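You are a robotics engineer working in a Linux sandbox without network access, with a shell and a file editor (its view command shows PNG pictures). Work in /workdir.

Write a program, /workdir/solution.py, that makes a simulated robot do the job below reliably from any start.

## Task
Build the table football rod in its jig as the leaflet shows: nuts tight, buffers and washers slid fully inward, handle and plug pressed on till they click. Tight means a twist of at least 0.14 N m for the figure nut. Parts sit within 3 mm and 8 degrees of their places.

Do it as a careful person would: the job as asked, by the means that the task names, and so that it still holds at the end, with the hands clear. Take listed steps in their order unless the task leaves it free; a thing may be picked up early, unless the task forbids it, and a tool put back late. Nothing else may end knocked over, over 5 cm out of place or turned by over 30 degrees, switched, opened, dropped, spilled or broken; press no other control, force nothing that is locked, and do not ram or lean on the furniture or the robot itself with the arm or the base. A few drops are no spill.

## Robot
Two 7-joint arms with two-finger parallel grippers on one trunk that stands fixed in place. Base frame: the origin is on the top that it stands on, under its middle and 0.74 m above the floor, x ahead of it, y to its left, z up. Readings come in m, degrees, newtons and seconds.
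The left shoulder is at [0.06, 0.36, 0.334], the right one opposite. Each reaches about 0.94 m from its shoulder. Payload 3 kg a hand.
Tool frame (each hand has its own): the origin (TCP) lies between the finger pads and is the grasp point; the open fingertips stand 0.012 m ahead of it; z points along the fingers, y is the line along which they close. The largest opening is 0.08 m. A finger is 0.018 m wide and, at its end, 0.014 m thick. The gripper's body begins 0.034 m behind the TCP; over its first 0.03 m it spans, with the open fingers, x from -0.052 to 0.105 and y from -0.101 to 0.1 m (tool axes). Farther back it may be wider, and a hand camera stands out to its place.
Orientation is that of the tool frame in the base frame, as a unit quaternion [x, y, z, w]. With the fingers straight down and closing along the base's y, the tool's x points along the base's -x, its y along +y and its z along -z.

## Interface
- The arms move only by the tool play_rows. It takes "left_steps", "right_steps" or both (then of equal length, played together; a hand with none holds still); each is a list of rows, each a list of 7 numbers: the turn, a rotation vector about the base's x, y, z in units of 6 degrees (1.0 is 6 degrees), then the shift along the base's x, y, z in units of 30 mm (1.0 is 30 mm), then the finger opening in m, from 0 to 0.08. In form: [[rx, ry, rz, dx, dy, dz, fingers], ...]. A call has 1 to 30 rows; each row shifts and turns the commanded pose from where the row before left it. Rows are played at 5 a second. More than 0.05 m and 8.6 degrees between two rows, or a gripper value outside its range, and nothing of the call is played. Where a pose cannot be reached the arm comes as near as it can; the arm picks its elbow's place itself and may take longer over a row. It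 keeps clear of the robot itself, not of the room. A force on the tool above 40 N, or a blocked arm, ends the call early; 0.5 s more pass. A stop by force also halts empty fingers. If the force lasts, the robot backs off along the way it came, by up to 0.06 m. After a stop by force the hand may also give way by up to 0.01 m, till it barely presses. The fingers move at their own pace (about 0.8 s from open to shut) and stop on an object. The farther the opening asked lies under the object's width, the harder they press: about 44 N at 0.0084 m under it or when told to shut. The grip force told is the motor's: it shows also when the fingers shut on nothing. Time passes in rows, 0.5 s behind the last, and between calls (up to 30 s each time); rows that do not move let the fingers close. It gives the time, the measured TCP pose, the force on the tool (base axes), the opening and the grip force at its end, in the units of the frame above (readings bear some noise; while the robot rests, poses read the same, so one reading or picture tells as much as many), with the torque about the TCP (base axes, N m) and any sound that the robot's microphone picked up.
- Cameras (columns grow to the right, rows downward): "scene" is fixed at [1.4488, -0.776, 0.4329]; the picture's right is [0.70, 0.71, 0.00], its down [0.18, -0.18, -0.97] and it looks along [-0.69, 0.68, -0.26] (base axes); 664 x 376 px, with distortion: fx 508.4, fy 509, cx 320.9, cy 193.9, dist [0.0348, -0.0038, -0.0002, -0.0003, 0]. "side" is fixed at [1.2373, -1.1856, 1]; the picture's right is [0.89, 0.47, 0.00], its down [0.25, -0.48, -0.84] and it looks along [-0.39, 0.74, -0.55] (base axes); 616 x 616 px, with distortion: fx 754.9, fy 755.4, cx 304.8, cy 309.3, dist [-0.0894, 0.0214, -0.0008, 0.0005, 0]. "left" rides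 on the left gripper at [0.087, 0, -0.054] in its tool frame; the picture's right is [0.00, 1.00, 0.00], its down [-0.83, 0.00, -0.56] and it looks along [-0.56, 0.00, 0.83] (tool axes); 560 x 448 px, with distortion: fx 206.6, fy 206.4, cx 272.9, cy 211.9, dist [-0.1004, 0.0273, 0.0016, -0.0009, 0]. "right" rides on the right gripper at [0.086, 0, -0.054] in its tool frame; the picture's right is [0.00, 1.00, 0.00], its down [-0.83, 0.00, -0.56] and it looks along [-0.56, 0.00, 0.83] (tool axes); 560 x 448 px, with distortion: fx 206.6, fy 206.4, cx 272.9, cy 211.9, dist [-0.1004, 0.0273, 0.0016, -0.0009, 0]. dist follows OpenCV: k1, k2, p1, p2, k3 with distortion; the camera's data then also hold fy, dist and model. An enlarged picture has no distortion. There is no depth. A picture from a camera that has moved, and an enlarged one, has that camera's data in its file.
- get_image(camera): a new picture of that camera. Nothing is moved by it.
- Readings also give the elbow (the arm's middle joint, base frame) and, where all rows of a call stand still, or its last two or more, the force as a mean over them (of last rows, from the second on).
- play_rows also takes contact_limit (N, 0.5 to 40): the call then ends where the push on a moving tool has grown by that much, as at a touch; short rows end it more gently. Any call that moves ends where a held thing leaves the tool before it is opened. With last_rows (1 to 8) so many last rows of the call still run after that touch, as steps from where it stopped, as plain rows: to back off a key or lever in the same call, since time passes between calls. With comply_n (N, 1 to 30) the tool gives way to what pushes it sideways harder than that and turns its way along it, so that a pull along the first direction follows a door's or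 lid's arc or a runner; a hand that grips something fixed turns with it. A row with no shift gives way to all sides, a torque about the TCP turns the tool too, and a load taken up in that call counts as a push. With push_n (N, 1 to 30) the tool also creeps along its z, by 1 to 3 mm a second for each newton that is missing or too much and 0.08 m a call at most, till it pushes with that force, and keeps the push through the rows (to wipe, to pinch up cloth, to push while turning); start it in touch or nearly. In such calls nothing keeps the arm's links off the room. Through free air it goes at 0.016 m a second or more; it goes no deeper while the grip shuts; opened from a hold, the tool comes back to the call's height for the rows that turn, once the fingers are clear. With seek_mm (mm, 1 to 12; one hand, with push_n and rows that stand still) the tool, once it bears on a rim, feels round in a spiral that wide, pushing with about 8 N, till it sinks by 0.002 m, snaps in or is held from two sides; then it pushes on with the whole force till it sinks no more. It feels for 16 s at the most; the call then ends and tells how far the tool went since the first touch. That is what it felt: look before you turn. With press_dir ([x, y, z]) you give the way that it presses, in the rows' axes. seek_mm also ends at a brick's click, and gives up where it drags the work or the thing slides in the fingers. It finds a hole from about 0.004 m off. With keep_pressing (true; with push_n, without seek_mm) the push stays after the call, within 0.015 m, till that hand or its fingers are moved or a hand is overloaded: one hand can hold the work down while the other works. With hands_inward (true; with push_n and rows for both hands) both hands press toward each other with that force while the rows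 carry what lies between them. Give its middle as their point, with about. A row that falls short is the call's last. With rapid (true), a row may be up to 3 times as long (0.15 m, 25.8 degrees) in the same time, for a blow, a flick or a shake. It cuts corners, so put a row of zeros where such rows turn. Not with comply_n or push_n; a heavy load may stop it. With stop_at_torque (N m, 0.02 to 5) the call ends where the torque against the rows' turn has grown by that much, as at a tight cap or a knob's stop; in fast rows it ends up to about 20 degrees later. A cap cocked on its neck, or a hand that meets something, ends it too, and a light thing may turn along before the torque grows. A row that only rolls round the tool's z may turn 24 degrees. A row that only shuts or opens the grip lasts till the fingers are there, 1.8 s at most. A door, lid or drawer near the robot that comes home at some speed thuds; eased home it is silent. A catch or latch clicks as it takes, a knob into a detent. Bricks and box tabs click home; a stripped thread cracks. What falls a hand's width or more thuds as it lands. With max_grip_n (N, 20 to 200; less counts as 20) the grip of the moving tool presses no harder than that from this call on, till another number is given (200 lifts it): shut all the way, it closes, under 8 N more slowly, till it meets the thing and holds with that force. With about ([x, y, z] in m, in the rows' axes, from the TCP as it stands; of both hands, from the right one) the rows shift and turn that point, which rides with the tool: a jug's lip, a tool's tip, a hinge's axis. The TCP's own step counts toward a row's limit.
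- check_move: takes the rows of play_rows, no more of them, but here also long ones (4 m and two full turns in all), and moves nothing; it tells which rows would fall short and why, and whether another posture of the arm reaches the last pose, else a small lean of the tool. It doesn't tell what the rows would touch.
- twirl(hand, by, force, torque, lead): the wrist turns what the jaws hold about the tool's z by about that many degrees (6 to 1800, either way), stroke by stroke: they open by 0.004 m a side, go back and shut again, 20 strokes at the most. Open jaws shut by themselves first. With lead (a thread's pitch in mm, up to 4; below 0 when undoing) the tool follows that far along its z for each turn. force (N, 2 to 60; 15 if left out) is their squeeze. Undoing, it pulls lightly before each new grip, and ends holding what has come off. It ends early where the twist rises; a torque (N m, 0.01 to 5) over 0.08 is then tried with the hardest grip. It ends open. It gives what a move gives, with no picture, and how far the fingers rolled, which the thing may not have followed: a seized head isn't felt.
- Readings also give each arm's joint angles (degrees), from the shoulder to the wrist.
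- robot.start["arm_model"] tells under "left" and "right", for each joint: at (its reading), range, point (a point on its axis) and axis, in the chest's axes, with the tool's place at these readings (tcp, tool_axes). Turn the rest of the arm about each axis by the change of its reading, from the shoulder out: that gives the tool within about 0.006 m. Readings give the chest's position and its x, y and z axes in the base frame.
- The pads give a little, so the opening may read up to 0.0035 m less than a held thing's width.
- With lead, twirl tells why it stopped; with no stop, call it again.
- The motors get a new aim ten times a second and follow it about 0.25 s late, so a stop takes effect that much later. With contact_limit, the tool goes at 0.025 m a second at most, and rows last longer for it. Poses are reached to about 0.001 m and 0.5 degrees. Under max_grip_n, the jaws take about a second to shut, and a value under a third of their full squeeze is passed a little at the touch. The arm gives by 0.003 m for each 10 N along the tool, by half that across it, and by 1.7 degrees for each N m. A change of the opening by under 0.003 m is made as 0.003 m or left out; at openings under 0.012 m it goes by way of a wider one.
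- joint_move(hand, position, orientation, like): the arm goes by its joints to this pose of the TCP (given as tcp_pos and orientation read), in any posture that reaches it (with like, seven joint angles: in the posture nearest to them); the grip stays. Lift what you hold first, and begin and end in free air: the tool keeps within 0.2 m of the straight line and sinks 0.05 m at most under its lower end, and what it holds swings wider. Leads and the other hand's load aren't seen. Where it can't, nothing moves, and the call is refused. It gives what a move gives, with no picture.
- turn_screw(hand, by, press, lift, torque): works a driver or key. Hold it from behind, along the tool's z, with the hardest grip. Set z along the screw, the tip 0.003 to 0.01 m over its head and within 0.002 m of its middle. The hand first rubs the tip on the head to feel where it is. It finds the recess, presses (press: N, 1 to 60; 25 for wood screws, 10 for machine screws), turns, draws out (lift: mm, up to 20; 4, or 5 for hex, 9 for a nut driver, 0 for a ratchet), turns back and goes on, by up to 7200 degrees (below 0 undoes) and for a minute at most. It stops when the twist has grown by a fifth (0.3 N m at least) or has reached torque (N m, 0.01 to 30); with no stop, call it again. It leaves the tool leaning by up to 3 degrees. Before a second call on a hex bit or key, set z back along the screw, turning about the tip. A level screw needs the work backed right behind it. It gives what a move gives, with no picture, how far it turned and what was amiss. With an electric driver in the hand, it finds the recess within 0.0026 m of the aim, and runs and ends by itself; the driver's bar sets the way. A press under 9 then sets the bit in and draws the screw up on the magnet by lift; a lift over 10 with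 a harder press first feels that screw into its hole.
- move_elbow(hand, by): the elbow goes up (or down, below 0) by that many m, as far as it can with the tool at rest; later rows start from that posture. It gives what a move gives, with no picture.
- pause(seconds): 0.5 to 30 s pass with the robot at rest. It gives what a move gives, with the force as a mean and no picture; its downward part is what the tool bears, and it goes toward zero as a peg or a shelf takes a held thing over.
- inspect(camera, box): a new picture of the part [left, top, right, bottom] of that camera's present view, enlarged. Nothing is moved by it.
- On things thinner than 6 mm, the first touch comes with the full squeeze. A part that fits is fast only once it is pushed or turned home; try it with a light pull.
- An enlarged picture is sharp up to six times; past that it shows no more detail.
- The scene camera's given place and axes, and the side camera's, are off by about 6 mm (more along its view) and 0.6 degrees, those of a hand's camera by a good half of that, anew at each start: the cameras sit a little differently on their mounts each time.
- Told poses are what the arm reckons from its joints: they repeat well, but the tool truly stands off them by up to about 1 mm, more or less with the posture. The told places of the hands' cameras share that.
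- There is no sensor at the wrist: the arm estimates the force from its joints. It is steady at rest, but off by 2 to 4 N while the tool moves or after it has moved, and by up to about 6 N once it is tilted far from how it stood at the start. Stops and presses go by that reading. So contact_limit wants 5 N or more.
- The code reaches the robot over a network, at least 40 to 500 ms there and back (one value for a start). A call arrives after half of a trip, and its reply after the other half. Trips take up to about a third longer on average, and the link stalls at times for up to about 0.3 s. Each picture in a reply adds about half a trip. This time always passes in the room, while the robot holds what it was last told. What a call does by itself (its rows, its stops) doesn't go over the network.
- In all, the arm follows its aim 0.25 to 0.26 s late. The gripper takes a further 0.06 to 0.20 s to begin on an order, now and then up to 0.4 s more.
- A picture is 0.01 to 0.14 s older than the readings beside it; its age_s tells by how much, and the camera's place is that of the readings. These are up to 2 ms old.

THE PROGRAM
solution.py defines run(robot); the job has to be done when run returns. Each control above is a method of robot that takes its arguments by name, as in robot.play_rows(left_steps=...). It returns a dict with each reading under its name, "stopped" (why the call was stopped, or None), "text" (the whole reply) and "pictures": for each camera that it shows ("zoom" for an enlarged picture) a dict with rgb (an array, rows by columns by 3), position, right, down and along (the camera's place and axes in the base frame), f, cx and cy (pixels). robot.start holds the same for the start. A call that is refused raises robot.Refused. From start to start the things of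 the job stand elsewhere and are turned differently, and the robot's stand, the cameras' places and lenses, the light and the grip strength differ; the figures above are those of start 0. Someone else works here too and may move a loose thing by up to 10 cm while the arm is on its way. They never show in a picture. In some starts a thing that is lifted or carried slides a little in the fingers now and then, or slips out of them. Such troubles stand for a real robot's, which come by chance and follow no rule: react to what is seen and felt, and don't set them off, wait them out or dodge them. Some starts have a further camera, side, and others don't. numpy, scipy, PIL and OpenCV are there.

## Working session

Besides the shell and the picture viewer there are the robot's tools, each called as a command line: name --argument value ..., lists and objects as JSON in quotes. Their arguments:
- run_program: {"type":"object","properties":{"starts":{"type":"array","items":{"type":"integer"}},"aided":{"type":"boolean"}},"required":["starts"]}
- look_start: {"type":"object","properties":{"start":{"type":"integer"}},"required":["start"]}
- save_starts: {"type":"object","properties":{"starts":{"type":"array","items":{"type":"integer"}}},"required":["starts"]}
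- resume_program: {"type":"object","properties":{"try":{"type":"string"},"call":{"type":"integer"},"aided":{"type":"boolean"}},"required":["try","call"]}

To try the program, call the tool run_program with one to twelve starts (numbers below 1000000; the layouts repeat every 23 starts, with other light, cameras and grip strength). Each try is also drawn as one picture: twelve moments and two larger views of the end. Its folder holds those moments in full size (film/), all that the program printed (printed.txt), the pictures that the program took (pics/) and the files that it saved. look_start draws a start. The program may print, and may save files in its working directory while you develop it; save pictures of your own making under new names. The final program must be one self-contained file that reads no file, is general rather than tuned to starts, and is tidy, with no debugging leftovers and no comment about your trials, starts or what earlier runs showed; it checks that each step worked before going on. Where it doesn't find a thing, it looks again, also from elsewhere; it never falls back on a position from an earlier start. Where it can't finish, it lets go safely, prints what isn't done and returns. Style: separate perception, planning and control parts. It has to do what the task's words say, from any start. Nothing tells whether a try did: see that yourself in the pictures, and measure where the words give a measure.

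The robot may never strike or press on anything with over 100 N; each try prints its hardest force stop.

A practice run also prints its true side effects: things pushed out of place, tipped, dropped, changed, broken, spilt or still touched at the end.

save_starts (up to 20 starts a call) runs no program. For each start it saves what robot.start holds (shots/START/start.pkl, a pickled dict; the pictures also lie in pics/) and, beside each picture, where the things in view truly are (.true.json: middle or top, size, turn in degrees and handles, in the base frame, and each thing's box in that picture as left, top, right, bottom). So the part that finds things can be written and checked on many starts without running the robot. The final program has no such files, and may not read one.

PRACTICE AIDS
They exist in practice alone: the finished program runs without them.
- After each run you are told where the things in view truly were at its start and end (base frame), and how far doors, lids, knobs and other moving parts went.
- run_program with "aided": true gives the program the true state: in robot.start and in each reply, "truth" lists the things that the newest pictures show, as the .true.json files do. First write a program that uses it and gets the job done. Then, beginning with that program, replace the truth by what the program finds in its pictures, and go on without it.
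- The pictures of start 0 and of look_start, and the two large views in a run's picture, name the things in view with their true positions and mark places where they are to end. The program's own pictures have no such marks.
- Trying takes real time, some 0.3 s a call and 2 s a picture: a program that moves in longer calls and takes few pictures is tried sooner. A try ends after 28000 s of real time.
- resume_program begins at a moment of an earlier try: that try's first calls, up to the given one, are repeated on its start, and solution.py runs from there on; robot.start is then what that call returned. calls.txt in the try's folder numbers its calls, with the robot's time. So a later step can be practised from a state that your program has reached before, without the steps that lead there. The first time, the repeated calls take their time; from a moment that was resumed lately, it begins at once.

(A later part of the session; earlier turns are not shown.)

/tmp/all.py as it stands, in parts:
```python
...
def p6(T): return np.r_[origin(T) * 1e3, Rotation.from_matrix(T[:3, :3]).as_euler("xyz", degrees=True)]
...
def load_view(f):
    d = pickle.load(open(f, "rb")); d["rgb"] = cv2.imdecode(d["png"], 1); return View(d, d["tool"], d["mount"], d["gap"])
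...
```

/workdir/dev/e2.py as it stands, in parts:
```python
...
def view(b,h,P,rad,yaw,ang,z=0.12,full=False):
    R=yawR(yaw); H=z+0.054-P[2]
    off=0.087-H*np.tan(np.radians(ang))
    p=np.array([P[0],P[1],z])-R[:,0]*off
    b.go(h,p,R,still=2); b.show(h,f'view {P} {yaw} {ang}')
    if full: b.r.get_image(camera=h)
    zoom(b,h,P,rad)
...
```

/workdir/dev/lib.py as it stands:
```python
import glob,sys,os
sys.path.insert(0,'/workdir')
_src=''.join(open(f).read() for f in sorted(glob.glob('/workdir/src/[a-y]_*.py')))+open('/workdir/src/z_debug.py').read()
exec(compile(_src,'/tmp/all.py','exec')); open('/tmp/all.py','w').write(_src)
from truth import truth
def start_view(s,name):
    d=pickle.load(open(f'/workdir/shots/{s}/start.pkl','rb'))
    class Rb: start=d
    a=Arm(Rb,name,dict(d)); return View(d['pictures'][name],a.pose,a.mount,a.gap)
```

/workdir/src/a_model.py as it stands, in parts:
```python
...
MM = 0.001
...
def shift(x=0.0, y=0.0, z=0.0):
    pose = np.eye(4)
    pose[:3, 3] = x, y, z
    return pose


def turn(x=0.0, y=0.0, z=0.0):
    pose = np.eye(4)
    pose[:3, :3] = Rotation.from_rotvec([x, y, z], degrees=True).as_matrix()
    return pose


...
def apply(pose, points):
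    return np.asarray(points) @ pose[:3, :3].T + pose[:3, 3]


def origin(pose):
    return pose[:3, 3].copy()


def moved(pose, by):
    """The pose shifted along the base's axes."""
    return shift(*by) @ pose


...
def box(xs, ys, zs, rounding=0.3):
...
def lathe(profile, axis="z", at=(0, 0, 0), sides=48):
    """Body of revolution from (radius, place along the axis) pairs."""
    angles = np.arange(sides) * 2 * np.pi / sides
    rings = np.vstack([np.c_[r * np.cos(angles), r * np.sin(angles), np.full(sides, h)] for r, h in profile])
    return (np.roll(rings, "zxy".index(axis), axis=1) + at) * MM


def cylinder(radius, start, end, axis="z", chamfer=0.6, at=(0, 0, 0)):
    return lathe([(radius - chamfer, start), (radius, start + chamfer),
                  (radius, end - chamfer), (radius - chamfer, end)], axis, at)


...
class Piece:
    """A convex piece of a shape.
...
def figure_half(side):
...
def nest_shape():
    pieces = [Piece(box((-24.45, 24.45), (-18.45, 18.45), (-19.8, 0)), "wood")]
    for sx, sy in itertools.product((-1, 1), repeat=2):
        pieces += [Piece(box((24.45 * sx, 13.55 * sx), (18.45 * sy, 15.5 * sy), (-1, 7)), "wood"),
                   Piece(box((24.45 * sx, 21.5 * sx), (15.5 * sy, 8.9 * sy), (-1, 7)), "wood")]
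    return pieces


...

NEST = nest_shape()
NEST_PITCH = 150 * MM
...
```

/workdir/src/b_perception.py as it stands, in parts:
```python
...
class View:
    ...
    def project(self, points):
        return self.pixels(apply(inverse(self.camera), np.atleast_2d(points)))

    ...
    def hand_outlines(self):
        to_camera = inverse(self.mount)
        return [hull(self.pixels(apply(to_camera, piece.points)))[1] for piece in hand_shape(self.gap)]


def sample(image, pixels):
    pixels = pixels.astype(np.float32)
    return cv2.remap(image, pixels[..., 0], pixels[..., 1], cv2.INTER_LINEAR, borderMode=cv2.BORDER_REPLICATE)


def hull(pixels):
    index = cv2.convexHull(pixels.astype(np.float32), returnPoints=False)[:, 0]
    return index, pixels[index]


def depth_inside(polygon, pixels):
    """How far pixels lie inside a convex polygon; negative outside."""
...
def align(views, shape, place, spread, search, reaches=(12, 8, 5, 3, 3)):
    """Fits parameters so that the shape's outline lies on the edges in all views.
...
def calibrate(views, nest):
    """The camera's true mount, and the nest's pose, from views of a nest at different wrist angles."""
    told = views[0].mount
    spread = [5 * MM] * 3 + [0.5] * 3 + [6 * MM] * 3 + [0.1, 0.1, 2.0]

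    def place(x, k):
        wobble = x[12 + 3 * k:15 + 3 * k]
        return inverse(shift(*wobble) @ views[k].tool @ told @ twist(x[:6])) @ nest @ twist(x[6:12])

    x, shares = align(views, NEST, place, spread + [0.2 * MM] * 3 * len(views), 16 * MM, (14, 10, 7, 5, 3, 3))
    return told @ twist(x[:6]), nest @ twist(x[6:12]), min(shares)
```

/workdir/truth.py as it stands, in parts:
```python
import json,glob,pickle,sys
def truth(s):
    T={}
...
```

View /workdir/m.png

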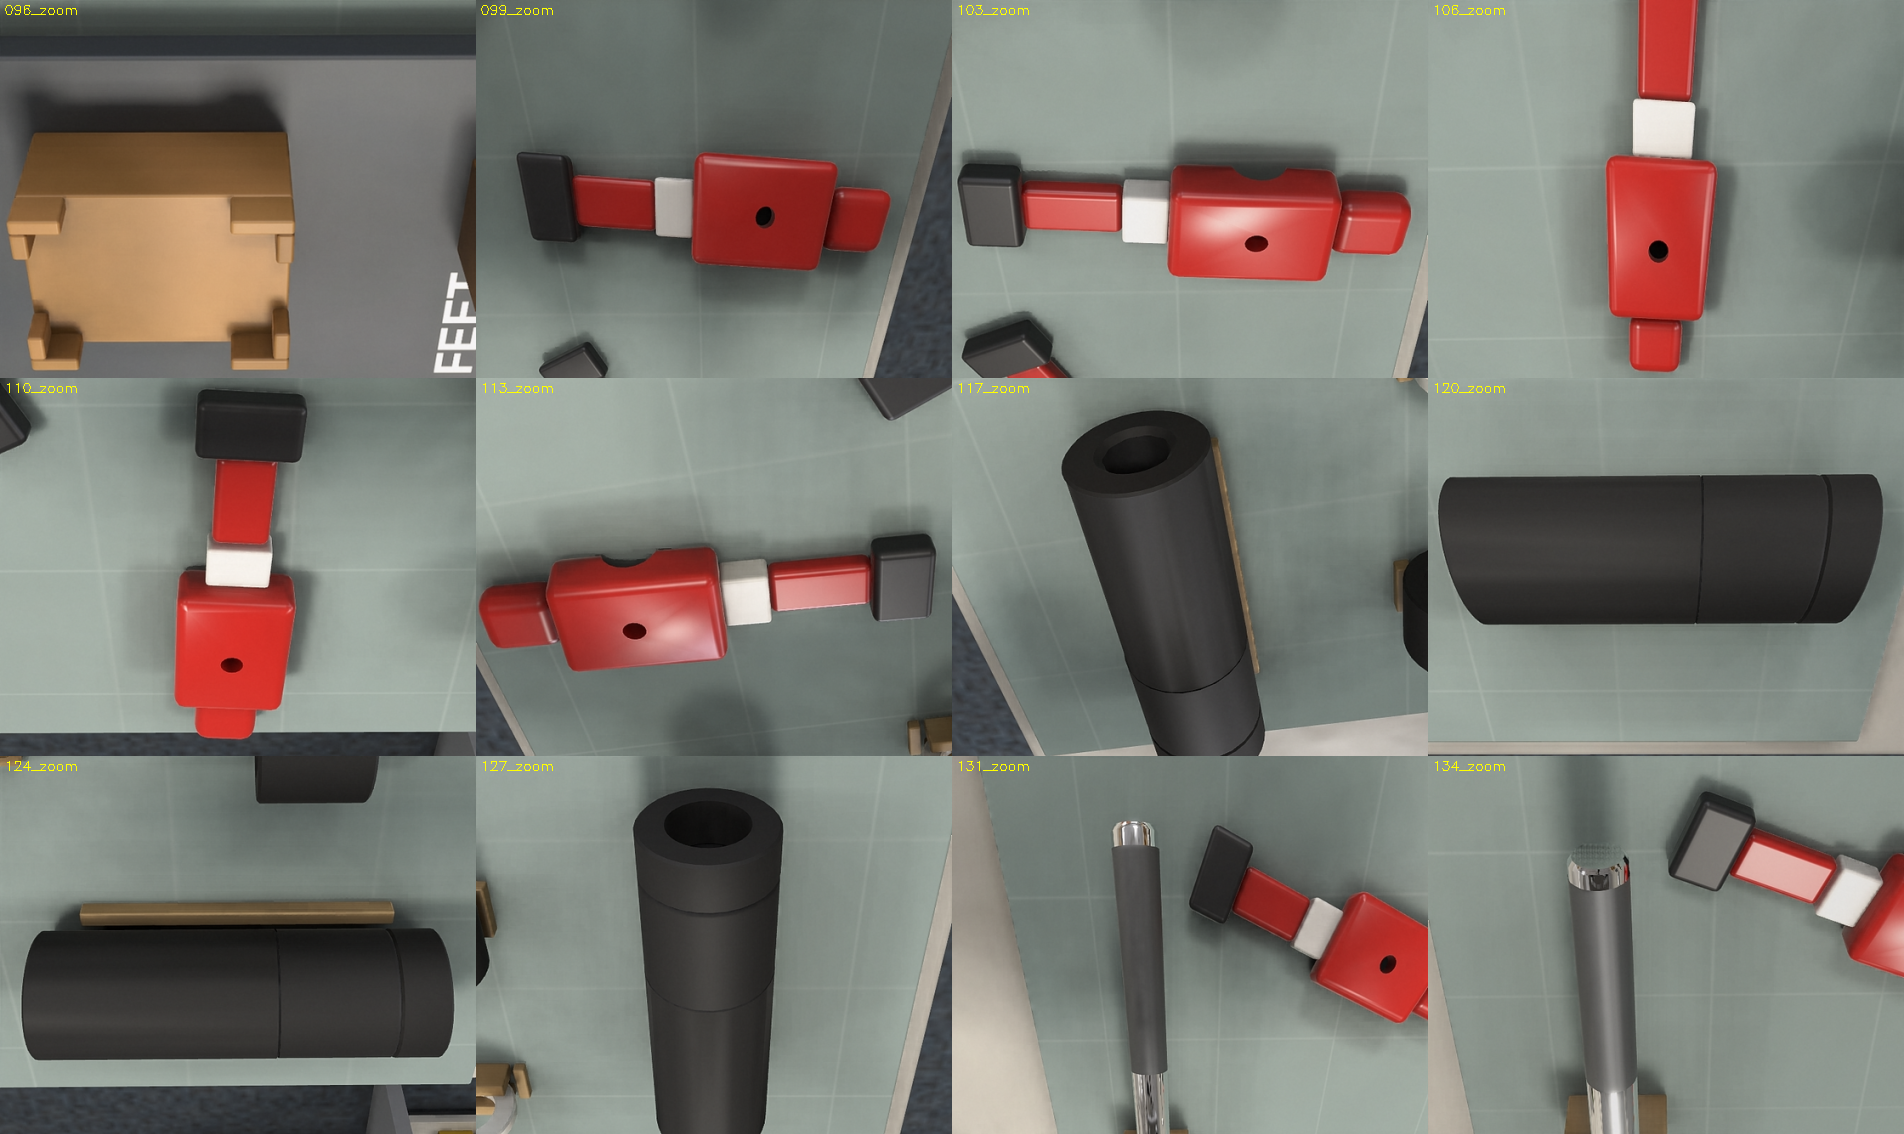

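```bash
cd /workdir; python3 - <<'E'
s=open('src/a_model.py').read()
i=s.index('NEST = nest_shape()')
s=s[:i]+'''def disc(radius, height):
    return lathe([(radius, height)])


@dataclass(eq=False)
class Kind:
    """A kind of part: its shape, its width between the jaws and the ways in which it can lie.

    A lie is the part's pose over a point of the mat, with the turn after which it looks the same.
    """
    name: str
    shape: list
    width: float
    lies: list


def lying(height, repeat, attitude=np.eye(4)):
    return shift(z=height * MM) @ attitude, repeat


NEST = Kind("nest", nest_shape(), 37 * MM, [lying(32, 360)])
FOOT_REST = Piece(box((62, 73), (-10, 10), (-19.8, 6)), "wood")
BACK = Kind("figure back", figure_half(-1) + [Piece(cylinder(2.5, -7, 24))], 30 * MM, [lying(14, 360)])
FRONT = Kind("figure front", figure_half(1) + [Piece(disc(2.9, 14), "hole", (0, 0, 1))], 30 * MM, [lying(0, 360)])
NUT = Kind("nut", [Piece(cylinder(10.47, 0, 10), "brass")], 21 * MM, [lying(0, 0)])
BUFFER = Kind("buffer", [Piece(cylinder(13.48, -11, 11, "y"), "dark")], 27 * MM, [lying(13.5, 180)])
WASHER = Kind("washer", [Piece(cylinder(13.5, -2, 2, "y"), "white")], 27 * MM, [lying(13.5, 180)])
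HANDLE = Kind("handle", [Piece(cylinder(15.96, -50.1, 50.1, "y"), "dark")], 32 * MM, [lying(16, 180)])
PLUG = Kind("plug", [Piece(lathe([(13.2, 0), (13.45, 0.4), (13.45, 10.15), (12.95, 11.4), (11.7, 11.9)], "y"), "red"),
                     Piece(lathe([(7.97, -10.1), (8.97, -8), (8.97, 0)], "y"), "red")], 27 * MM, [lying(13.5, 360)])
BAND = Kind("rod", [Piece(cylinder(7.05, -31, 31, "y", 0.2), "dark"),
                    Piece(cylinder(7, -130, -31, "y")), Piece(cylinder(7, 31, 37, "y"))], 14 * MM, [lying(26, 360)])

NEST_PITCH = 150 * MM
NEST_ABOVE_MAT = 32 * MM
HALF_THICKNESS = 14 * MM
STUD_TIP = 24 * MM
SEAT_IN_NEST = shift(-1 * MM, 0, HALF_THICKNESS)
'''
open('src/a_model.py','w').write(s)
s=open('src/b_perception.py').read()
s=s.replace('align(views, NEST, place','align(views, NEST.shape, place')
s+='''

def ramp(values, low, high):
    return np.clip((values - low) / (high - low), 0, 1)


class Chart:
    """A picture redrawn as a map of the bench, with its colours sorted by comparing them to the mat's."""

    CELL = 2 * MM
    CORNER = np.array([0.16, -0.64])
    CELLS = (320, 640)

    def __init__(self, view, mat):
        self.eye, self.mat, self.level = origin(view.camera), mat, mat + 12 * MM
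        cells = np.indices(self.CELLS).reshape(2, -1).T
        points = np.c_[self.CORNER + cells * self.CELL, np.full(len(cells), self.level)]
        pixels = view.project(points)
        seen = ((pixels > 1) & (pixels < view.size - 2)).all(axis=1)
        seen &= np.linalg.norm((points - self.eye)[:, :2], axis=1) < 1.3 * (self.eye[2] - self.level)
        for cover in view.hand_outlines():
            seen &= depth_inside(cover, pixels) < -3
        self.seen = seen.reshape(self.CELLS)
        self.colours = self.sorted_colours(sample(view.rgb, pixels.reshape(*self.CELLS, 2)).astype(np.float32) + 4)

    def sorted_colours(self, rgb):
        bright = rgb.mean(axis=2)
        redness, yellowness = np.log(rgb[..., 0] / rgb[..., 1]), np.log(rgb[..., 1] / rgb[..., 2])
        lit = self.seen & (bright > 0.65 * np.percentile(bright[self.seen], 75))
        greenest = lit & (redness < np.percentile(redness[lit], 40))
        redness, yellowness = redness - np.median(redness[greenest]), yellowness - np.median(yellowness[greenest])
        mat = (self.seen & (np.abs(redness) < 0.045) & (np.abs(yellowness) < 0.045)).astype(np.float32)
        mat = cv2.erode(mat, np.ones((3, 3))) + 1e-3 * lit.astype(np.float32)
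        bright /= (cv2.GaussianBlur(bright * mat, (0, 0), 12) + 1e-3) / (cv2.GaussianBlur(mat, (0, 0), 12) + 1e-5)
        red = ramp(redness, 0.45, 0.7)
        brass = ramp(yellowness, 0.4, 0.6) * (1 - red)
        wood = ramp(redness, 0.17, 0.25) * ramp(yellowness, 0.1, 0.18) * (1 - red) * (1 - brass)
        grey = (1 - red) * (1 - brass) * (1 - wood)
        other = ramp(np.hypot(redness, yellowness), 0.04, 0.08)
        colours = {"red": red, "brass": brass, "wood": wood, "dark": grey * ramp(bright, 0.85, 0.5),
                   "white": grey * ramp(bright, 0.95, 1.25) * ramp(redness, 0.03, 0.07),
                   "other": np.maximum(other, ramp(np.abs(np.log(bright)), 0.35, 0.55))}
        return {name: (image * self.seen).astype(np.float32) for name, image in colours.items()}

    @classmethod
    def drawn(cls, polygons, size=None):
        """The union of convex polygons, on the map's cells or on a patch of that many cells about the origin."""
        image = np.zeros(cls.CELLS if size is None else (size, size), np.uint8)
        corner = cls.CORNER if size is None else -(size // 2) * cls.CELL
        for points in polygons:
            cells = hull((points[:, :2] - corner) / cls.CELL)[1]
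            cv2.fillConvexPoly(image, np.round(cells[:, ::-1] * 16).astype(np.int32), 1, shift=4)
        return image

    def likeness(self, shape, pose, colours):
        """For every cell, how well the shape in that pose over it matches the colours: 1 at best."""
        outlines = [apply(pose, piece.points) for piece in shape]
        size = 2 * int(np.abs(np.vstack(outlines)[:, :2]).max() / self.CELL) + 17
        body = self.drawn(outlines, size)
        around = cv2.dilate(body, np.ones((13, 13))) - cv2.dilate(body, np.ones((5, 5)))
        cues = [piece.cue or "other" if piece.normal is None else None for piece in shape]
        scores = []
        for cue in set(cues) - {None}:
            inside = self.drawn([points for points, own in zip(outlines, cues) if own == cue], size)
            inside = inside if inside.sum() < 100 else cv2.erode(inside, np.ones((3, 3)))
            kernel = inside / inside.sum() - around / around.sum()
            scores.append((np.sqrt(inside.sum()), cv2.filter2D(colours[cue], -1, kernel.astype(np.float32))))
        return sum(weight * score for weight, score in scores) / sum(weight for weight, _ in scores)

    def sightings(self, looks, least=0.45):
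        """(kind, pose, score) of what shows on the map. What an earlier look explains is hidden from later ones."""
        colours, found = dict(self.colours), []
        for kind, shape in looks:
            poses = [turn(z=yaw) @ lie for lie, repeat in kind.lies for yaw in np.arange(0, max(repeat, 1), 7.5)]
            best, which = np.zeros(self.CELLS, np.float32), np.zeros(self.CELLS, int)
            for k, pose in enumerate(poses):
                score = self.likeness(shape, pose, colours)
                which[score > best], best = k, np.maximum(best, score)
            while best.max() > least:
                cell = np.unravel_index(np.argmax(best), self.CELLS)
                pose = shift(*(self.CORNER + np.array(cell) * self.CELL), self.mat) @ poses[which[cell]]
                outlines = [apply(pose, piece.points) for piece in shape]
                body = self.drawn(outlines)
                middle = (outlines[0][:, 2].min() + outlines[0][:, 2].max()) / 2
                parallax = (self.eye - origin(pose))[:2] * (middle - self.level) / (self.eye[2] - self.level)
                found.append((kind, moved(pose, [*parallax, 0]), float(best[cell])))
                best[cv2.dilate(body, np.ones((13, 13))) > 0] = 0
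                colours = {name: image * (1 - cv2.dilate(body, np.ones((7, 7)))) for name, image in colours.items()}
        return found
'''
open('src/b_perception.py','w').write(s)
E
cat > dev/det.py <<'E'
from lib import *
LOOKS=[(NEST,NEST.shape+[FOOT_REST]),(FRONT,FRONT.shape[:2]+FRONT.shape[3:5]),(HANDLE,HANDLE.shape),(BAND,BAND.shape),(PLUG,PLUG.shape),(NUT,NUT.shape),(BUFFER,BUFFER.shape),(WASHER,WASHER.shape)]
ims=[]
for f in sys.argv[1:]:
    v=load_view(f); t=time.time(); c=Chart(v,.009); S=c.sightings(LOOKS,.3); print(f,time.time()-t)
    k=c.colours; im=np.zeros(c.CELLS+(3,))
    for n,col in(('other',(60,60,60)),('red',(0,0,190)),('wood',(0,60,130)),('brass',(0,190,190)),('dark',(190,0,0)),('white',(190,190,190))): im+=k[n][...,None]*col
    im=cv2.resize(np.clip(im,0,255).astype(np.uint8),None,fx=1.5,fy=1.5)
    for kind,pose,s in S:
        print('  ',kind.name,p6(pose)[[0,1,2,5]],round(s,2))
        for p in kind.shape:
            q=hull((apply(pose,p.points)[:,:2]-c.CORNER)/c.CELL*1.5)[1][:,::-1]; cv2.polylines(im,[np.round(q).astype(np.int32)],True,(0,255,0),1)
    ims.append(im)
ims+=[ims[0]*0]*(len(ims)%2)
cv2.imwrite('/workdir/m.png',np.vstack([np.hstack(ims[i:i+2]) for i in range(0,len(ims),2)]))
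E
cd dev; python3 det.py ../runs/013_start0/v00[12]*.pkl ../runs/013_start0/v01[56]*.pkl
```

```text
../runs/013_start0/v001_right_full.pkl 2.711927890777588
   nest [ 458.55 -157.32   41.      0.  ] 0.96
   nest [458.55  -0.25  41.     0.  ] 0.89
   nest [456.61 152.94  41.     0.  ] 0.87
   figure front [ 604.86 -157.37    9.      0.  ] 0.88
   figure front [602.83 -88.35   9.     0.  ] 0.88
   figure front [ 604.86 -228.43    9.      0.  ] 0.88
   figure front [621.1 157.3   9.  -60. ] 0.6
   figure front [ 588.62   84.21    9.   -165.  ] 0.43
   figure front [ 651.55 -248.73    9.    -90.  ] 0.36
   figure front [ 606.89 -366.48    9.     45.  ] 0.33
   figure front [ 562.22 -206.1     9.    142.5 ] 0.31
   figure front [ 612.98 -256.85    9.    -60.  ] 0.3
   handle [726.17  64.78  25.    37.5 ] 0.61
   handle [ 348.78 -464.76   25.      0.  ] 0.56
   handle [ 378.41 -431.17   25.     90.  ] 0.56
   handle [ 494.99 -599.12   25.    105.  ] 0.48
   handle [ 417.93 -146.64   25.      0.  ] 0.47
   handle [710.37  31.19  25.     0.  ] 0.46
   handle [506.85 -34.02  25.    15.  ] 0.46
   handle [ 562.17 -581.34   25.    112.5 ] 0.42
   handle [ 734.08 -454.88   25.    142.5 ] 0.42
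   handle [ 451.52 -186.16   25.     75.  ] 0.42
   handle [ 485.11 -103.17   25.     22.5 ] 0.42
   handle [ 621.45 -551.7    25.    120.  ] 0.41
   handle [ 712.34 -302.74   25.      0.  ] 0.41
   handle [ 441.64 -431.17   25.     90.  ] 0.41
   handle [ 516.73 -431.17   25.     90.  ] 0.41
   handle [710.37 -75.51  25.     0.  ] 0.4
   handle [ 593.79 -431.17   25.     90.  ] 0.4
   handle [ 712.34 -239.51   25.      0.  ] 0.4
   handle [ 712.34 -162.45   25.      0.  ] 0.4
   handle [ 686.65 -504.28   25.    135.  ] 0.39
   handle [ 431.76 -583.32   25.     45.  ] 0.39
   handle [ 734.08 -399.56   25.     52.5 ] 0.39
   handle [475.23 116.15  25.   112.5 ] 0.39
   handle [ 690.61 -452.91   25.     37.5 ] 0.36
   handle [475.23 -37.97  25.    90.  ] 0.35
   handle [740.    -0.43  25.   120.  ] 0.34
   handle [ 378.41 -537.87   25.     45.  ] 0.33
   handle [493.02  31.19  25.    15.  ] 0.32
   handle [415.96 128.    25.     7.5 ] 0.31
   rod [360.29  68.21  35.     0.  ] 0.58
   rod [ 406.27 -452.84   35.     90.  ] 0.55
   rod [358.38 118.02  35.     0.  ] 0.54
   rod [ 638.06 -485.41   35.    -60.  ] 0.53
   rod [406.27 -60.14  35.   172.5 ] 0.53
   rod [ 358.38 -219.14   35.    180.  ] 0.52
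   rod [358.38 -69.72  35.   180.  ] 0.52
   rod [358.38 167.82  35.     0.  ] 0.52
   rod [ 730.01 -157.83   35.    180.  ] 0.52
   rod [ 710.86 -420.28   35.   -127.5 ] 0.52
   rod [ 626.57 -452.84   35.    -90.  ] 0.51
   rod [ 730.01 -335.99   35.    180.  ] 0.51
   rod [ 494.39 -556.29   35.    112.5 ] 0.49
   rod [ 390.94 -472.     35.     37.5 ] 0.49
   rod [ 358.38 -267.03   35.    180.  ] 0.45
   rod [412.02  77.79  35.     0.  ] 0.43
   rod [ 730.01 -460.51   35.   -142.5 ] 0.42
   rod [ 479.06 -148.26   35.   -142.5 ] 0.42
   rod [ 557.61 -412.61   35.    112.5 ] 0.4
   rod [ 402.44 -109.94   35.    172.5 ] 0.4
   rod [ 701.28 -364.72   35.    -75.  ] 0.38
   rod [ 298.99 -397.29   35.     90.  ] 0.38
   rod [ 298.99 -372.39   35.     90.  ] 0.37
   rod [ 626.57 -326.41   35.     37.5 ] 0.37
   rod [ 678.29 -345.57   35.    -60.  ] 0.37
   rod [ 754.92 -372.39   35.     67.5 ] 0.37
   rod [ 588.26 -353.23   35.    -67.5 ] 0.36
   rod [ 302.83 -351.31   35.     67.5 ] 0.35
   rod [ 754.92 -452.84   35.   -127.5 ] 0.34
   rod [469.49  93.11  35.   -30.  ] 0.34
   rod [ 467.57 -182.74   35.   -165.  ] 0.34
   rod [ 302.83 -416.45   35.    112.5 ] 0.33
   rod [517.38  93.11  35.   -67.5 ] 0.33
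   rod [389.03 -31.4   35.    37.5 ] 0.33
   rod [ 337.31 -178.91   35.    165.  ] 0.33
   rod [ 456.08 -353.23   35.     67.5 ] 0.33
   rod [ 383.28 -182.74   35.   -165.  ] 0.33
   rod [440.75  93.11  35.   -15.  ] 0.33
   rod [ 444.58 -414.53   35.   -112.5 ] 0.32
   rod [ 473.32 -539.05   35.   -120.  ] 0.32
   rod [758.75 -42.9   35.   -15.  ] 0.32
   rod [392.86  98.86  35.    15.  ] 0.31
   rod [ 436.92 -370.47   35.     90.  ] 0.3
   rod [ 454.16 -393.46   35.    -90.  ] 0.3
   nut [657.05   6.25   9.     0.  ] 0.87
   nut [657.05  55.26   9.     0.  ] 0.87
   buffer [796.26 -48.68  22.5  105.  ] 0.71
   buffer [ 617.07 -484.71   22.5    30.  ] 0.71
   buffer [ 427.93 -486.7    22.5   150.  ] 0.64
   buffer [ 772.37 -353.3    22.5   157.5 ] 0.56
   buffer [519.51 -98.46  22.5  135.  ] 0.56
   buffer [ 501.6  -538.46   22.5   135.  ] 0.51
   buffer [796.26 -78.55  22.5    0.  ] 0.5
   buffer [ 587.21 -486.7    22.5   150.  ] 0.49
   buffer [497.61 162.36  22.5   37.5 ] 0.45
   buffer [ 457.79 -486.7    22.5     0.  ] 0.43
   buffer [ 491.64 -486.7    22.5     0.  ] 0.42
   buffer [ 768.38 -146.24   22.5    75.  ] 0.42
   buffer [ 557.34 -486.7    22.5     0.  ] 0.41
   buffer [ 776.35 -116.38   22.5    75.  ] 0.41
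   buffer [ 519.51 -486.7    22.5     0.  ] 0.4
   buffer [ 766.39 -323.44   22.5    90.  ] 0.38
   buffer [ 766.39 -295.56   22.5    90.  ] 0.38
   buffer [ 766.39 -267.69   22.5    90.  ] 0.38
   buffer [ 766.39 -239.82   22.5    90.  ] 0.38
   buffer [ 764.4  -203.98   22.5   135.  ] 0.38
   buffer [ 545.4  -522.53   22.5    22.5 ] 0.36
   buffer [ 473.72 -522.53   22.5   150.  ] 0.32
   washer [ 648.93 -407.06   22.5    15.  ] 0.78
   washer [ 579.24 -321.45   22.5     0.  ] 0.67
   washer [ 525.49 -409.05   22.5    15.  ] 0.36
../runs/013_start0/v002_right_full.pkl 2.6497719287872314
   nest [ 457.59 -157.22   41.      0.  ] 0.98
   nest [455.65 151.96  41.     0.  ] 0.9
   nest [457.59  -5.55  41.     7.5 ] 0.89
   nest [ 282.59 -293.33   41.    -45.  ] 0.45
   figure front [614.32 177.11   9.   120.  ] 0.94
   figure front [ 604.18 -157.42    9.      0.  ] 0.91
   figure front [ 604.18 -226.36    9.      0.  ] 0.91
   figure front [602.15 -86.46   9.     0.  ] 0.9
   figure front [ 589.99   85.87    9.   -172.5 ] 0.4
   figure front [ 650.81 -246.63    9.    -90.  ] 0.37
   figure front [184.49 -68.22   9.    45.  ] 0.36
   figure front [ 604.18 -364.23    9.     45.  ] 0.33
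   figure front [ 551.47 -206.08    9.    135.  ] 0.33
   figure front [ 610.26 -254.74    9.    -60.  ] 0.32
   figure front [ 557.55 -108.77    9.   -142.5 ] 0.31
   figure front [681.22 213.6    9.   -45.  ] 0.31
   figure front [644.73 191.3    9.    -7.5 ] 0.31
   handle [246.19 160.    25.     0.  ] 0.58
   handle [ 689.27 -575.82   25.    127.5 ] 0.52
   handle [714.98 -93.19  25.     0.  ] 0.51
   handle [ 714.98 -310.77   25.      0.  ] 0.51
   handle [ 620.04 -447.25   25.     60.  ] 0.47
   handle [ 744.65 -356.26   25.     60.  ] 0.47
   handle [744.65 -47.69  25.   120.  ] 0.47
   handle [479.6  -41.76  25.    97.5 ] 0.45
   handle [ 695.2  -528.35   25.     30.  ] 0.45
   handle [ 554.76 -431.43   25.     90.  ] 0.43
   handle [ 248.17 -431.43   25.     90.  ] 0.41
   handle [ 457.84 -116.92   25.     90.  ] 0.41
   handle [ 440.04 -431.43   25.     90.  ] 0.41
   handle [ 163.11 -431.43   25.     90.  ] 0.41
   handle [ 376.74 -431.43   25.     90.  ] 0.41
   handle [ 311.46 -431.43   25.     90.  ] 0.41
   handle [ 453.88 -184.17   25.     75.  ] 0.41
   handle [ 714.98 -247.47   25.      0.  ] 0.4
   handle [ 714.98 -166.37   25.      0.  ] 0.4
   handle [503.33  -8.13  25.    15.  ] 0.39
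   handle [475.64 116.49  25.   112.5 ] 0.38
   handle [511.25 -73.41  25.     0.  ] 0.35
   handle [250.15  37.36  25.   165.  ] 0.32
   handle [418.28 128.35  25.     7.5 ] 0.3
   rod [415.13 -61.53  35.   180.  ] 0.64
   rod [359.36  98.08  35.     0.  ] 0.56
   rod [359.36 148.08  35.     0.  ] 0.53
   rod [359.36 -46.15  35.   180.  ] 0.53
   rod [ 734.36 -290.38   35.    180.  ] 0.52
   rod [ 734.36 -115.38   35.      0.  ] 0.52
   rod [ 357.43 -215.38   35.    180.  ] 0.52
   rod [ 553.59 -453.84   35.    -90.  ] 0.49
   rod [ 334.36 -453.84   35.    -90.  ] 0.48
   rod [ 184.36 -453.84   35.    -90.  ] 0.48
   rod [ 384.36 -453.84   35.    -90.  ] 0.48
   rod [357.43 211.54  35.     0.  ] 0.47
   rod [ 415.13 -117.3    35.    180.  ] 0.47
   rod [372.82 278.85  35.    -7.5 ] 0.46
   rod [ 601.67 -473.07   35.     45.  ] 0.43
   rod [ 357.43 -263.46   35.    180.  ] 0.43
   rod [415.13  76.93  35.     0.  ] 0.43
   rod [349.74 276.93  35.     7.5 ] 0.41
   rod [520.9   94.24  35.   -67.5 ] 0.4
   rod [ 601.67 -398.07   35.    -90.  ] 0.39
   rod [526.67 -74.99  35.   -82.5 ] 0.39
   rod [309.36 263.47  35.     0.  ] 0.38
   rod [436.28  13.47  35.   135.  ] 0.37
   rod [703.59 117.31  35.   -37.5 ] 0.37
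   rod [ 588.2  -371.15   35.    -90.  ] 0.36
   rod [386.28 -94.23  35.    97.5 ] 0.36
   rod [390.13  38.47  35.   112.5 ] 0.35
   rod [253.59 248.08  35.    30.  ] 0.35
   rod [ 311.28 -296.15   35.    180.  ] 0.35
   rod [222.82 228.85  35.     0.  ] 0.35
   rod [278.59 253.85  35.     0.  ] 0.35
   rod [528.59  42.31  35.   -97.5 ] 0.35
   rod [524.74 -96.15  35.   -97.5 ] 0.35
   rod [ 382.43 -182.69   35.   -165.  ] 0.34
   rod [ 332.43 -294.23   35.    -30.  ] 0.34
   rod [ 590.13 -350.     35.    -67.5 ] 0.34
   rod [534.36 125.01  35.   -37.5 ] 0.34
   rod [203.59 180.78  35.    15.  ] 0.34
   rod [330.51 261.54  35.   -30.  ] 0.34
   rod [761.28 -92.3   35.   -15.  ] 0.33
   rod [ 761.28 -313.46   35.   -165.  ] 0.33
   rod [ 449.74 -351.92   35.     67.5 ] 0.32
   rod [ 601.67 -417.3    35.   -112.5 ] 0.32
   rod [ 311.28 -157.69   35.      0.  ] 0.32
   rod [249.74 119.24  35.   -15.  ] 0.32
   rod [203.59 -49.99  35.   165.  ] 0.32
   rod [ 443.97 -413.46   35.    112.5 ] 0.31
   rod [395.9  286.54  35.   -22.5 ] 0.31
   rod [390.13   7.7   35.   112.5 ] 0.31
   rod [263.2   55.77  35.   157.5 ] 0.31
   rod [568.97 115.39  35.   -67.5 ] 0.31
   rod [311.28 111.54  35.   180.  ] 0.31
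   rod [ 434.36 -371.15   35.     90.  ] 0.3
   rod [386.28 -73.07  35.    82.5 ] 0.3
   nut [658.05 107.8    9.     0.  ] 0.89
   buffer [ 796.54 -307.55   22.5    75.  ] 0.68
   buffer [ 796.54 -100.41   22.5   105.  ] 0.66
   buffer [ 635.21 -616.28   22.5   135.  ] 0.58
   buffer [497.77 164.49  22.5   22.5 ] 0.53
   buffer [794.55  -0.82  22.5  135.  ] 0.53
   buffer [ 649.15 -562.5    22.5   127.5 ] 0.52
   buffer [ 796.54 -277.68   22.5    15.  ] 0.48
   buffer [ 575.45 -484.82   22.5   135.  ] 0.47
   buffer [ 167.14 -486.81   22.5     0.  ] 0.47
   buffer [ 796.54 -130.29   22.5     0.  ] 0.46
   buffer [ 796.54 -401.17   22.5   135.  ] 0.46
   buffer [ 770.65 -200.     22.5   112.5 ] 0.45
   buffer [ 222.91 -486.81   22.5     0.  ] 0.44
   buffer [ 400.18 -486.81   22.5     0.  ] 0.44
   buffer [ 430.05 -486.81   22.5     0.  ] 0.43
   buffer [ 541.59 -486.81   22.5     0.  ] 0.43
   buffer [ 503.75 -486.81   22.5     0.  ] 0.43
   buffer [ 774.63 -229.88   22.5   105.  ] 0.43
   buffer [ 262.75 -486.81   22.5     0.  ] 0.42
   buffer [ 193.04 -160.16   22.5   135.  ] 0.42
   buffer [ 467.9  -486.81   22.5     0.  ] 0.41
   buffer [ 776.62 -168.13   22.5    75.  ] 0.41
   buffer [ 350.38 -486.81   22.5     0.  ] 0.41
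   buffer [ 294.62 -486.81   22.5     0.  ] 0.39
   buffer [ 195.03 -486.81   22.5     0.  ] 0.38
   buffer [ 322.5  -484.82   22.5    15.  ] 0.37
   washer [ 449.97 -397.18   22.5    22.5 ] 0.84
   washer [ 256.77 -315.52   22.5   135.  ] 0.76
   washer [280.67  48.97  22.5   82.5 ] 0.74
   washer [ 424.08 -401.17   22.5    22.5 ] 0.67
   washer [276.69  21.09  22.5   67.5 ] 0.63
   washer [ 294.62 -397.18   22.5    67.5 ] 0.62
   washer [ 579.44 -319.5    22.5     0.  ] 0.61
   washer [286.65  80.84  22.5   82.5 ] 0.58
   washer [ 398.19 -401.17   22.5    30.  ] 0.56
   washer [ 290.63 -247.8    22.5    90.  ] 0.54
   washer [ 290.63 -201.99   22.5    90.  ] 0.53
   washer [ 274.7  -349.38   22.5    67.5 ] 0.52
   washer [270.71  -4.81  22.5   45.  ] 0.52
   washer [304.57  21.09  22.5   82.5 ] 0.49
   washer [ 312.54 -407.14   22.5     0.  ] 0.48
   washer [ 380.26 -389.22   22.5    75.  ] 0.47
   washer [304.57 -98.42  22.5   60.  ] 0.46
   washer [ 344.41 -407.14   22.5     0.  ] 0.46
   washer [238.85 222.25  22.5    0.  ] 0.45
   washer [304.57  64.9   22.5   82.5 ] 0.44
   washer [ 262.75 -174.11   22.5     0.  ] 0.43
   washer [ 260.76 -375.27   22.5    60.  ] 0.42
   washer [ 314.53 -379.26   22.5     7.5 ] 0.42
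   washer [248.8  -46.63  22.5   45.  ] 0.42
   washer [ 342.42 -391.21   22.5    90.  ] 0.41
   washer [ 358.35 -391.21   22.5    90.  ] 0.41
   washer [ 264.74 -126.3    22.5     0.  ] 0.4
   washer [ 274.7  -196.02   22.5     0.  ] 0.38
   washer [272.71 -28.71  22.5  165.  ] 0.38
   washer [ 248.8  -146.22   22.5    75.  ] 0.37
   washer [ 161.17 -172.11   22.5     0.  ] 0.36
   washer [304.57  -6.8   22.5  112.5 ] 0.35
   washer [ 276.69 -146.22   22.5    90.  ] 0.35
   washer [ 274.7  -255.77   22.5     7.5 ] 0.35
   washer [278.68 -58.58  22.5   90.  ] 0.32
   washer [ 276.69 -110.37   22.5    90.  ] 0.32
   washer [304.57 -72.53  22.5  105.  ] 0.31
   washer [ 234.86 -176.1    22.5     0.  ] 0.31
   washer [181.08 174.45  22.5  105.  ] 0.31
../runs/013_start0/v015_left_full.pkl 2.628394365310669
   nest [460.55 141.79  41.     0.  ] 0.98
   nest [460.55 -13.36  41.    -7.5 ] 0.84
   nest [ 460.55 -172.39   41.     15.  ] 0.8
   nest [ 454.73 -139.42   41.   -150.  ] 0.36
   nest [ 534.25 -178.21   41.    -45.  ] 0.33
   figure front [621.06 181.74   9.   120.  ] 0.98
   figure front [450.54 342.12   9.   157.5 ] 0.98
   figure front [661.66 301.52   9.   180.  ] 0.94
   figure front [610.91 -90.28   9.     0.  ] 0.91
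   figure front [ 604.82 -161.33    9.      7.5 ] 0.72
   figure front [596.7   74.15   9.   180.  ] 0.34
   figure front [537.83 405.05   9.    45.  ] 0.33
   figure front [537.83 496.4    9.   -45.  ] 0.32
   figure front [617.   321.82   9.    67.5 ] 0.32
   figure front [696.17 279.19   9.   -60.  ] 0.32
   figure front [659.63 331.97   9.    82.5 ] 0.3
   handle [651.12 446.99  25.   172.5 ] 0.8
   handle [734.11 -60.84  25.   142.5 ] 0.62
   handle [730.16 462.79  25.    37.5 ] 0.61
   handle [716.33 152.56  25.     0.  ] 0.51
   handle [718.3  -27.25  25.     0.  ] 0.46
   handle [716.33 427.23  25.     0.  ] 0.46
   handle [726.21 292.86  25.    15.  ] 0.45
   handle [481.19 172.32  25.    82.5 ] 0.42
   handle [716.33 358.07  25.     0.  ] 0.41
   handle [718.3   37.96  25.     0.  ] 0.4
   handle [745.97 194.06  25.   105.  ] 0.33
   handle [745.97 391.66  25.   135.  ] 0.31
   handle [747.94   8.32  25.    45.  ] 0.31
   rod [360.36 341.74  35.     0.  ] 0.71
   rod [360.36 -52.95  35.   180.  ] 0.7
   rod [360.36 180.8   35.     0.  ] 0.62
   rod [ 360.36 -100.84   35.    180.  ] 0.59
   rod [360.36 391.55  35.     0.  ] 0.52
   rod [ 415.92 -143.     35.    180.  ] 0.51
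   rod [756.96 230.61  35.    90.  ] 0.5
   rod [ 494.48 -160.24   35.    165.  ] 0.48
   rod [414.01 157.81  35.     0.  ] 0.48
   rod [ 360.36 -148.74   35.    180.  ] 0.47
   rod [739.72  69.67  35.   180.  ] 0.47
   rod [ 755.05  251.69   35.   -172.5 ] 0.45
   rod [414.01 207.62  35.     0.  ] 0.42
   rod [ 414.01 -190.89   35.    180.  ] 0.42
   rod [ 760.79   48.6    35.   -165.  ] 0.42
   rod [709.06 230.61  35.    90.  ] 0.41
   rod [ 709.06  479.69   35.   -127.5 ] 0.41
   rod [322.04 472.02  35.   142.5 ] 0.39
   rod [760.79 165.47  35.    90.  ] 0.39
   rod [ 387.19 -173.65   35.   -165.  ] 0.38
   rod [306.72 491.18  35.    90.  ] 0.37
   rod [716.73 512.26  35.   -82.5 ] 0.36
   rod [415.92  -3.13  35.     0.  ] 0.36
   rod [ 525.13    8.36   35.   -105.  ] 0.36
   rod [400.6  609.97  35.    82.5 ] 0.36
   rod [461.91 487.35  35.   -90.  ] 0.35
   rod [ 691.82  462.44   35.   -142.5 ] 0.35
   rod [764.63 347.49  35.    -7.5 ] 0.35
   rod [592.19 581.23  35.    45.  ] 0.34
   rod [705.23 533.33  35.   -67.5 ] 0.34
   rod [500.23 111.82  35.     0.  ] 0.34
   rod [563.45 481.6   35.   105.  ] 0.34
   rod [776.12 251.69  35.    67.5 ] 0.34
   rod [ 475.32 -208.14   35.    157.5 ] 0.34
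   rod [ 622.85  452.86   35.   -165.  ] 0.33
   rod [536.63  71.59  35.   -22.5 ] 0.33
   rod [335.45 450.95  35.   157.5 ] 0.33
   rod [500.23 176.97  35.     0.  ] 0.33
   rod [310.55 516.09  35.    75.  ] 0.33
   rod [ 642.01  470.11   35.   -112.5 ] 0.32
   rod [527.05 117.57  35.   -82.5 ] 0.32
   rod [400.6  588.89  35.   -30.  ] 0.32
   rod [553.87 -54.86  35.   -97.5 ] 0.32
   rod [ 530.88 -135.33   35.   -165.  ] 0.31
   rod [394.85 201.87  35.    22.5 ] 0.31
   rod [709.06 165.47  35.    90.  ] 0.31
   rod [511.72 487.35  35.   -90.  ] 0.31
   rod [724.39 211.45  35.   127.5 ] 0.31
   rod [630.51 588.89  35.   -30.  ] 0.31
   rod [322.04 544.83  35.    60.  ] 0.31
   rod [586.44 450.95  35.   180.  ] 0.3
   rod [ 438.92 -229.21   35.   -165.  ] 0.3
   rod [659.25 571.65  35.   -45.  ] 0.3
   rod [684.16 554.41  35.   -52.5 ] 0.3
   rod [345.03 569.73  35.    45.  ] 0.3
   nut [663.12  57.08   9.     0.  ] 0.97
   nut [665.17   6.03   9.     0.  ] 0.96
   nut [663.12 108.13   9.     0.  ] 0.95
   buffer [796.27 291.58  22.5  105.  ] 0.91
   buffer [796.27  60.63  22.5   75.  ] 0.72
   buffer [776.36 138.27  22.5   90.  ] 0.63
   buffer [796.27 319.46  22.5  120.  ] 0.62
   buffer [796.27  90.49  22.5  165.  ] 0.51
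   buffer [796.27 349.32  22.5  135.  ] 0.36
   washer [581.24 381.18  22.5   15.  ] 0.75
   washer [575.27 544.44  22.5   90.  ] 0.68
   washer [408.03 550.41  22.5  112.5 ] 0.61
   washer [559.34 540.46  22.5  165.  ] 0.57
   washer [481.69 516.56  22.5    0.  ] 0.56
   washer [437.89 520.55  22.5  157.5 ] 0.53
   washer [519.52 544.44  22.5   90.  ] 0.48
   washer [ 631.02 -170.33   22.5    30.  ] 0.46
   washer [503.6  532.49  22.5   37.5 ] 0.36
   washer [541.42 560.37  22.5   90.  ] 0.32
../runs/013_start0/v016_left_full.pkl 2.654493808746338
   nest [461.53 141.65  41.     0.  ] 0.99
   nest [461.53 -11.97  41.    -7.5 ] 0.87
   nest [ 461.53 -171.42   41.      0.  ] 0.84
   nest [ 459.59 -140.31   41.     -7.5 ] 0.45
   figure front [450.07 341.93   9.   157.5 ] 0.98
   figure front [620.37 181.76   9.   120.  ] 0.98
   figure front [662.95 301.38   9.   180.  ] 0.95
   figure front [ 610.24 -158.85    9.      0.  ] 0.92
   figure front [610.24 -89.92   9.     0.  ] 0.88
   figure front [ 606.18 -227.79    9.      7.5 ] 0.76
   figure front [263.54 609.55   9.    52.5 ] 0.47
   figure front [227.05 607.53   9.   -15.  ] 0.34
   figure front [537.25 404.78   9.    45.  ] 0.33
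   figure front [ 681.2  -116.28    9.    -52.5 ] 0.33
   figure front [675.12 617.66   9.   -45.  ] 0.33
   figure front [606.18  27.67   9.    97.5 ] 0.32
   figure front [537.25 496.02   9.   -45.  ] 0.32
   figure front [632.54 406.81   9.   135.  ] 0.32
   figure front [697.42 279.08   9.   -60.  ] 0.32
   figure front [ 774.46 -124.39    9.   -135.  ] 0.31
   figure front [ 770.41  625.77    9.   -135.  ] 0.31
   figure front [ 190.55  591.31    9.   -142.5 ] 0.31
   figure front [770.41 526.43   9.   135.  ] 0.31
   figure front [ 200.69 -124.39    9.     60.  ] 0.31
   figure front [614.29 528.46   9.   -45.  ] 0.31
   figure front [ 774.46 -225.76    9.    135.  ] 0.31
   figure front [705.53 437.22   9.   135.  ] 0.3
   figure front [ 624.43 -195.35    9.     45.  ] 0.3
   handle [248.19 130.76  25.     0.  ] 0.6
   handle [724.89 314.72  25.     7.5 ] 0.52
   handle [720.94 152.52  25.     0.  ] 0.52
   handle [720.94  89.22  25.     0.  ] 0.5
   handle [760.5   31.86  25.    52.5 ] 0.49
   handle [762.47 372.08  25.   127.5 ] 0.48
   handle [481.59 174.28  25.    82.5 ] 0.4
   handle [250.16   6.15  25.   165.  ] 0.34
   handle [750.61 194.06  25.   105.  ] 0.32
   handle [ 507.31 -142.2    25.    172.5 ] 0.31
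   handle [748.63 253.4   25.    30.  ] 0.31
   rod [361.35 346.14  35.     0.  ] 0.73
   rod [361.35 178.83  35.     0.  ] 0.69
   rod [361.35 -50.02  35.   180.  ] 0.66
   rod [ 419.04 -151.95   35.    180.  ] 0.59
   rod [361.35 -98.1   35.   180.  ] 0.55
   rod [ 361.35 -150.02   35.    180.  ] 0.54
   rod [361.35 396.14  35.     0.  ] 0.51
   rod [417.12 155.75  35.     0.  ] 0.5
   rod [ 361.35 -213.49   35.    180.  ] 0.49
   rod [ 619.04  459.6    35.   -127.5 ] 0.48
   rod [ 419.04 -200.03   35.    180.  ] 0.47
   rod [ 776.74  255.75   35.   -157.5 ] 0.45
   rod [419.04 -13.48  35.     0.  ] 0.43
   rod [417.12 205.75  35.     0.  ] 0.43
   rod [ 361.35 -261.57   35.    180.  ] 0.42
   rod [ 717.12  513.45   35.   -127.5 ] 0.41
   rod [745.97 142.29  35.     0.  ] 0.39
   rod [509.43 126.9   35.     7.5 ] 0.39
   rod [ 315.19 -267.33   35.    180.  ] 0.38
   rod [492.12 178.83  35.    15.  ] 0.38
   rod [ 342.12 -236.56   35.   -112.5 ] 0.38
   rod [767.12 163.44  35.    90.  ] 0.38
   rod [ 692.12  465.37   35.   -135.  ] 0.37
   rod [ 776.74   69.21   35.   -157.5 ] 0.36
   rod [315.19 619.22  35.     7.5 ] 0.36
   rod [782.51 328.83  35.     0.  ] 0.36
   rod [ 524.81  -73.1    35.   -112.5 ] 0.35
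   rod [ 201.73 -203.87   35.   -157.5 ] 0.35
   rod [538.27 -51.95  35.   -97.5 ] 0.35
   rod [ 713.28  484.6    35.   -142.5 ] 0.34
   rod [236.35 -28.87  35.   -37.5 ] 0.34
   rod [ 176.73 -205.79   35.    142.5 ] 0.34
   rod [ 528.66 -107.72   35.   -165.  ] 0.34
   rod [444.04  23.05  35.    82.5 ] 0.34
   rod [ 234.42 -217.33   35.   -142.5 ] 0.33
   rod [ 386.35  221.14   35.   -165.  ] 0.33
   rod [ 470.96 -126.95   35.    165.  ] 0.33
   rod [492.12 490.37  35.   -90.  ] 0.33
   rod [249.81 571.14  35.   -52.5 ] 0.33
   rod [ 288.27 -261.57   35.    165.  ] 0.32
   rod [ 195.96 -126.95   35.    -52.5 ] 0.32
   rod [534.43 119.21  35.   -82.5 ] 0.32
   rod [251.73 107.67  35.   -15.  ] 0.32
   rod [619.04 428.83  35.   142.5 ] 0.32
   rod [ 315.19 -111.56   35.      0.  ] 0.31
   rod [295.96 594.22  35.   120.  ] 0.31
   rod [544.04 -23.1   35.   -45.  ] 0.31
   rod [ 388.27 -165.41   35.   -165.  ] 0.31
   rod [ 582.5   455.75   35.   -165.  ] 0.31
   rod [ 542.12   36.52   35.   -157.5 ] 0.31
   rod [ 507.5  -130.79   35.   -127.5 ] 0.31
   rod [ 440.19 -215.41   35.   -165.  ] 0.31
   rod [ 351.73  459.6    35.   -142.5 ] 0.31
   rod [ 361.35 -309.64   35.    180.  ] 0.3
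   rod [263.27  36.52  35.   157.5 ] 0.3
   rod [384.42 -38.48  35.    52.5 ] 0.3
   rod [526.73 174.98  35.   -30.  ] 0.3
   nut [666.17 108.28   9.     0.  ] 0.98
   nut [664.13  61.4    9.     0.  ] 0.58
   buffer [796.55 136.26  22.5  157.5 ] 0.8
   buffer [796.55 110.37  22.5   67.5 ] 0.67
   buffer [778.62 339.42  22.5  135.  ] 0.57
   buffer [246.82 213.94  22.5  135.  ] 0.39
   buffer [195.03  80.49  22.5  120.  ] 0.34
   buffer [199.02 128.29  22.5  135.  ] 0.32
   washer [661.11 540.59  22.5  135.  ] 0.92
   washer [274.7 126.3  22.5  75. ] 0.83
   washer [579.44 381.25  22.5   15.  ] 0.75
   washer [246.82 239.83  22.5  172.5 ] 0.73
   washer [533.63 562.5   22.5  150.  ] 0.71
   washer [639.2 562.5  22.5 135. ] 0.69
   washer [278.69   8.79  22.5   82.5 ] 0.68
   washer [274.7  229.87  22.5  142.5 ] 0.67
   washer [348.4 512.7  22.5 120. ] 0.65
   washer [161.17 249.79  22.5    0.  ] 0.64
   washer [276.7  154.19  22.5  105.  ] 0.63
   washer [272.71 192.03  22.5    0.  ] 0.62
   washer [ 284.66 -196.36   22.5    75.  ] 0.62
   washer [195.03 245.81  22.5  172.5 ] 0.6
   washer [499.77 528.64  22.5   37.5 ] 0.58
   washer [274.7 -19.1  22.5  67.5] 0.58
   washer [587.41 566.48  22.5  165.  ] 0.54
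   washer [270.72 -44.99  22.5   52.5 ] 0.52
   washer [284.66  36.67  22.5   82.5 ] 0.5
   washer [340.43 540.59  22.5   97.5 ] 0.5
   washer [250.8  -94.78  22.5   97.5 ] 0.5
   washer [ 250.8  -182.42   22.5    90.  ] 0.49
   washer [ 266.74 -138.6    22.5     0.  ] 0.48
   washer [473.88 518.68  22.5    0.  ] 0.48
   washer [310.56 108.38  22.5   75.  ] 0.48
   washer [ 292.63 -168.48   22.5    75.  ] 0.47
   washer [384.25 518.68  22.5    0.  ] 0.46
   washer [412.14 518.68  22.5    0.  ] 0.46
   washer [440.02 518.68  22.5    0.  ] 0.46
   washer [300.6  498.76  22.5  127.5 ] 0.46
   washer [300.6  249.79  22.5  157.5 ] 0.44
   washer [511.72 552.54  22.5   75.  ] 0.44
   washer [280.68 524.66  22.5  135.  ] 0.43
   washer [ 252.8  -154.54   22.5    90.  ] 0.43
   washer [308.56 174.11  22.5   90.  ] 0.43
   washer [306.57 -64.91  22.5   60.  ] 0.41
   washer [ 272.71 -122.67   22.5    15.  ] 0.39
   washer [308.56  80.49  22.5   75.  ] 0.38
   washer [266.74 -80.84  22.5    0.  ] 0.38
   washer [ 268.73 -104.74   22.5     0.  ] 0.36
   washer [308.56 229.87  22.5   82.5 ] 0.36
   washer [308.56 201.99  22.5   90.  ] 0.35
   washer [308.56 301.58  22.5   82.5 ] 0.34
   washer [218.94 102.4   22.5   82.5 ] 0.34
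   washer [306.57 472.87  22.5   90.  ] 0.34
   washer [306.57 267.72  22.5   82.5 ] 0.34
   washer [244.83 190.04  22.5    0.  ] 0.34
   washer [306.57 347.39  22.5   82.5 ] 0.33
   washer [268.73 267.72  22.5  142.5 ] 0.33
   washer [308.56 427.06  22.5   82.5 ] 0.32
   washer [ 266.74 -194.37   22.5   165.  ] 0.32
   washer [ 268.73 -154.54   22.5     0.  ] 0.31
   washer [306.57  52.61  22.5   82.5 ] 0.31
   washer [306.57 -13.12  22.5  105.  ] 0.31
   washer [306.57 395.19  22.5   97.5 ] 0.3
   washer [270.72 207.96  22.5   75.  ] 0.3
```

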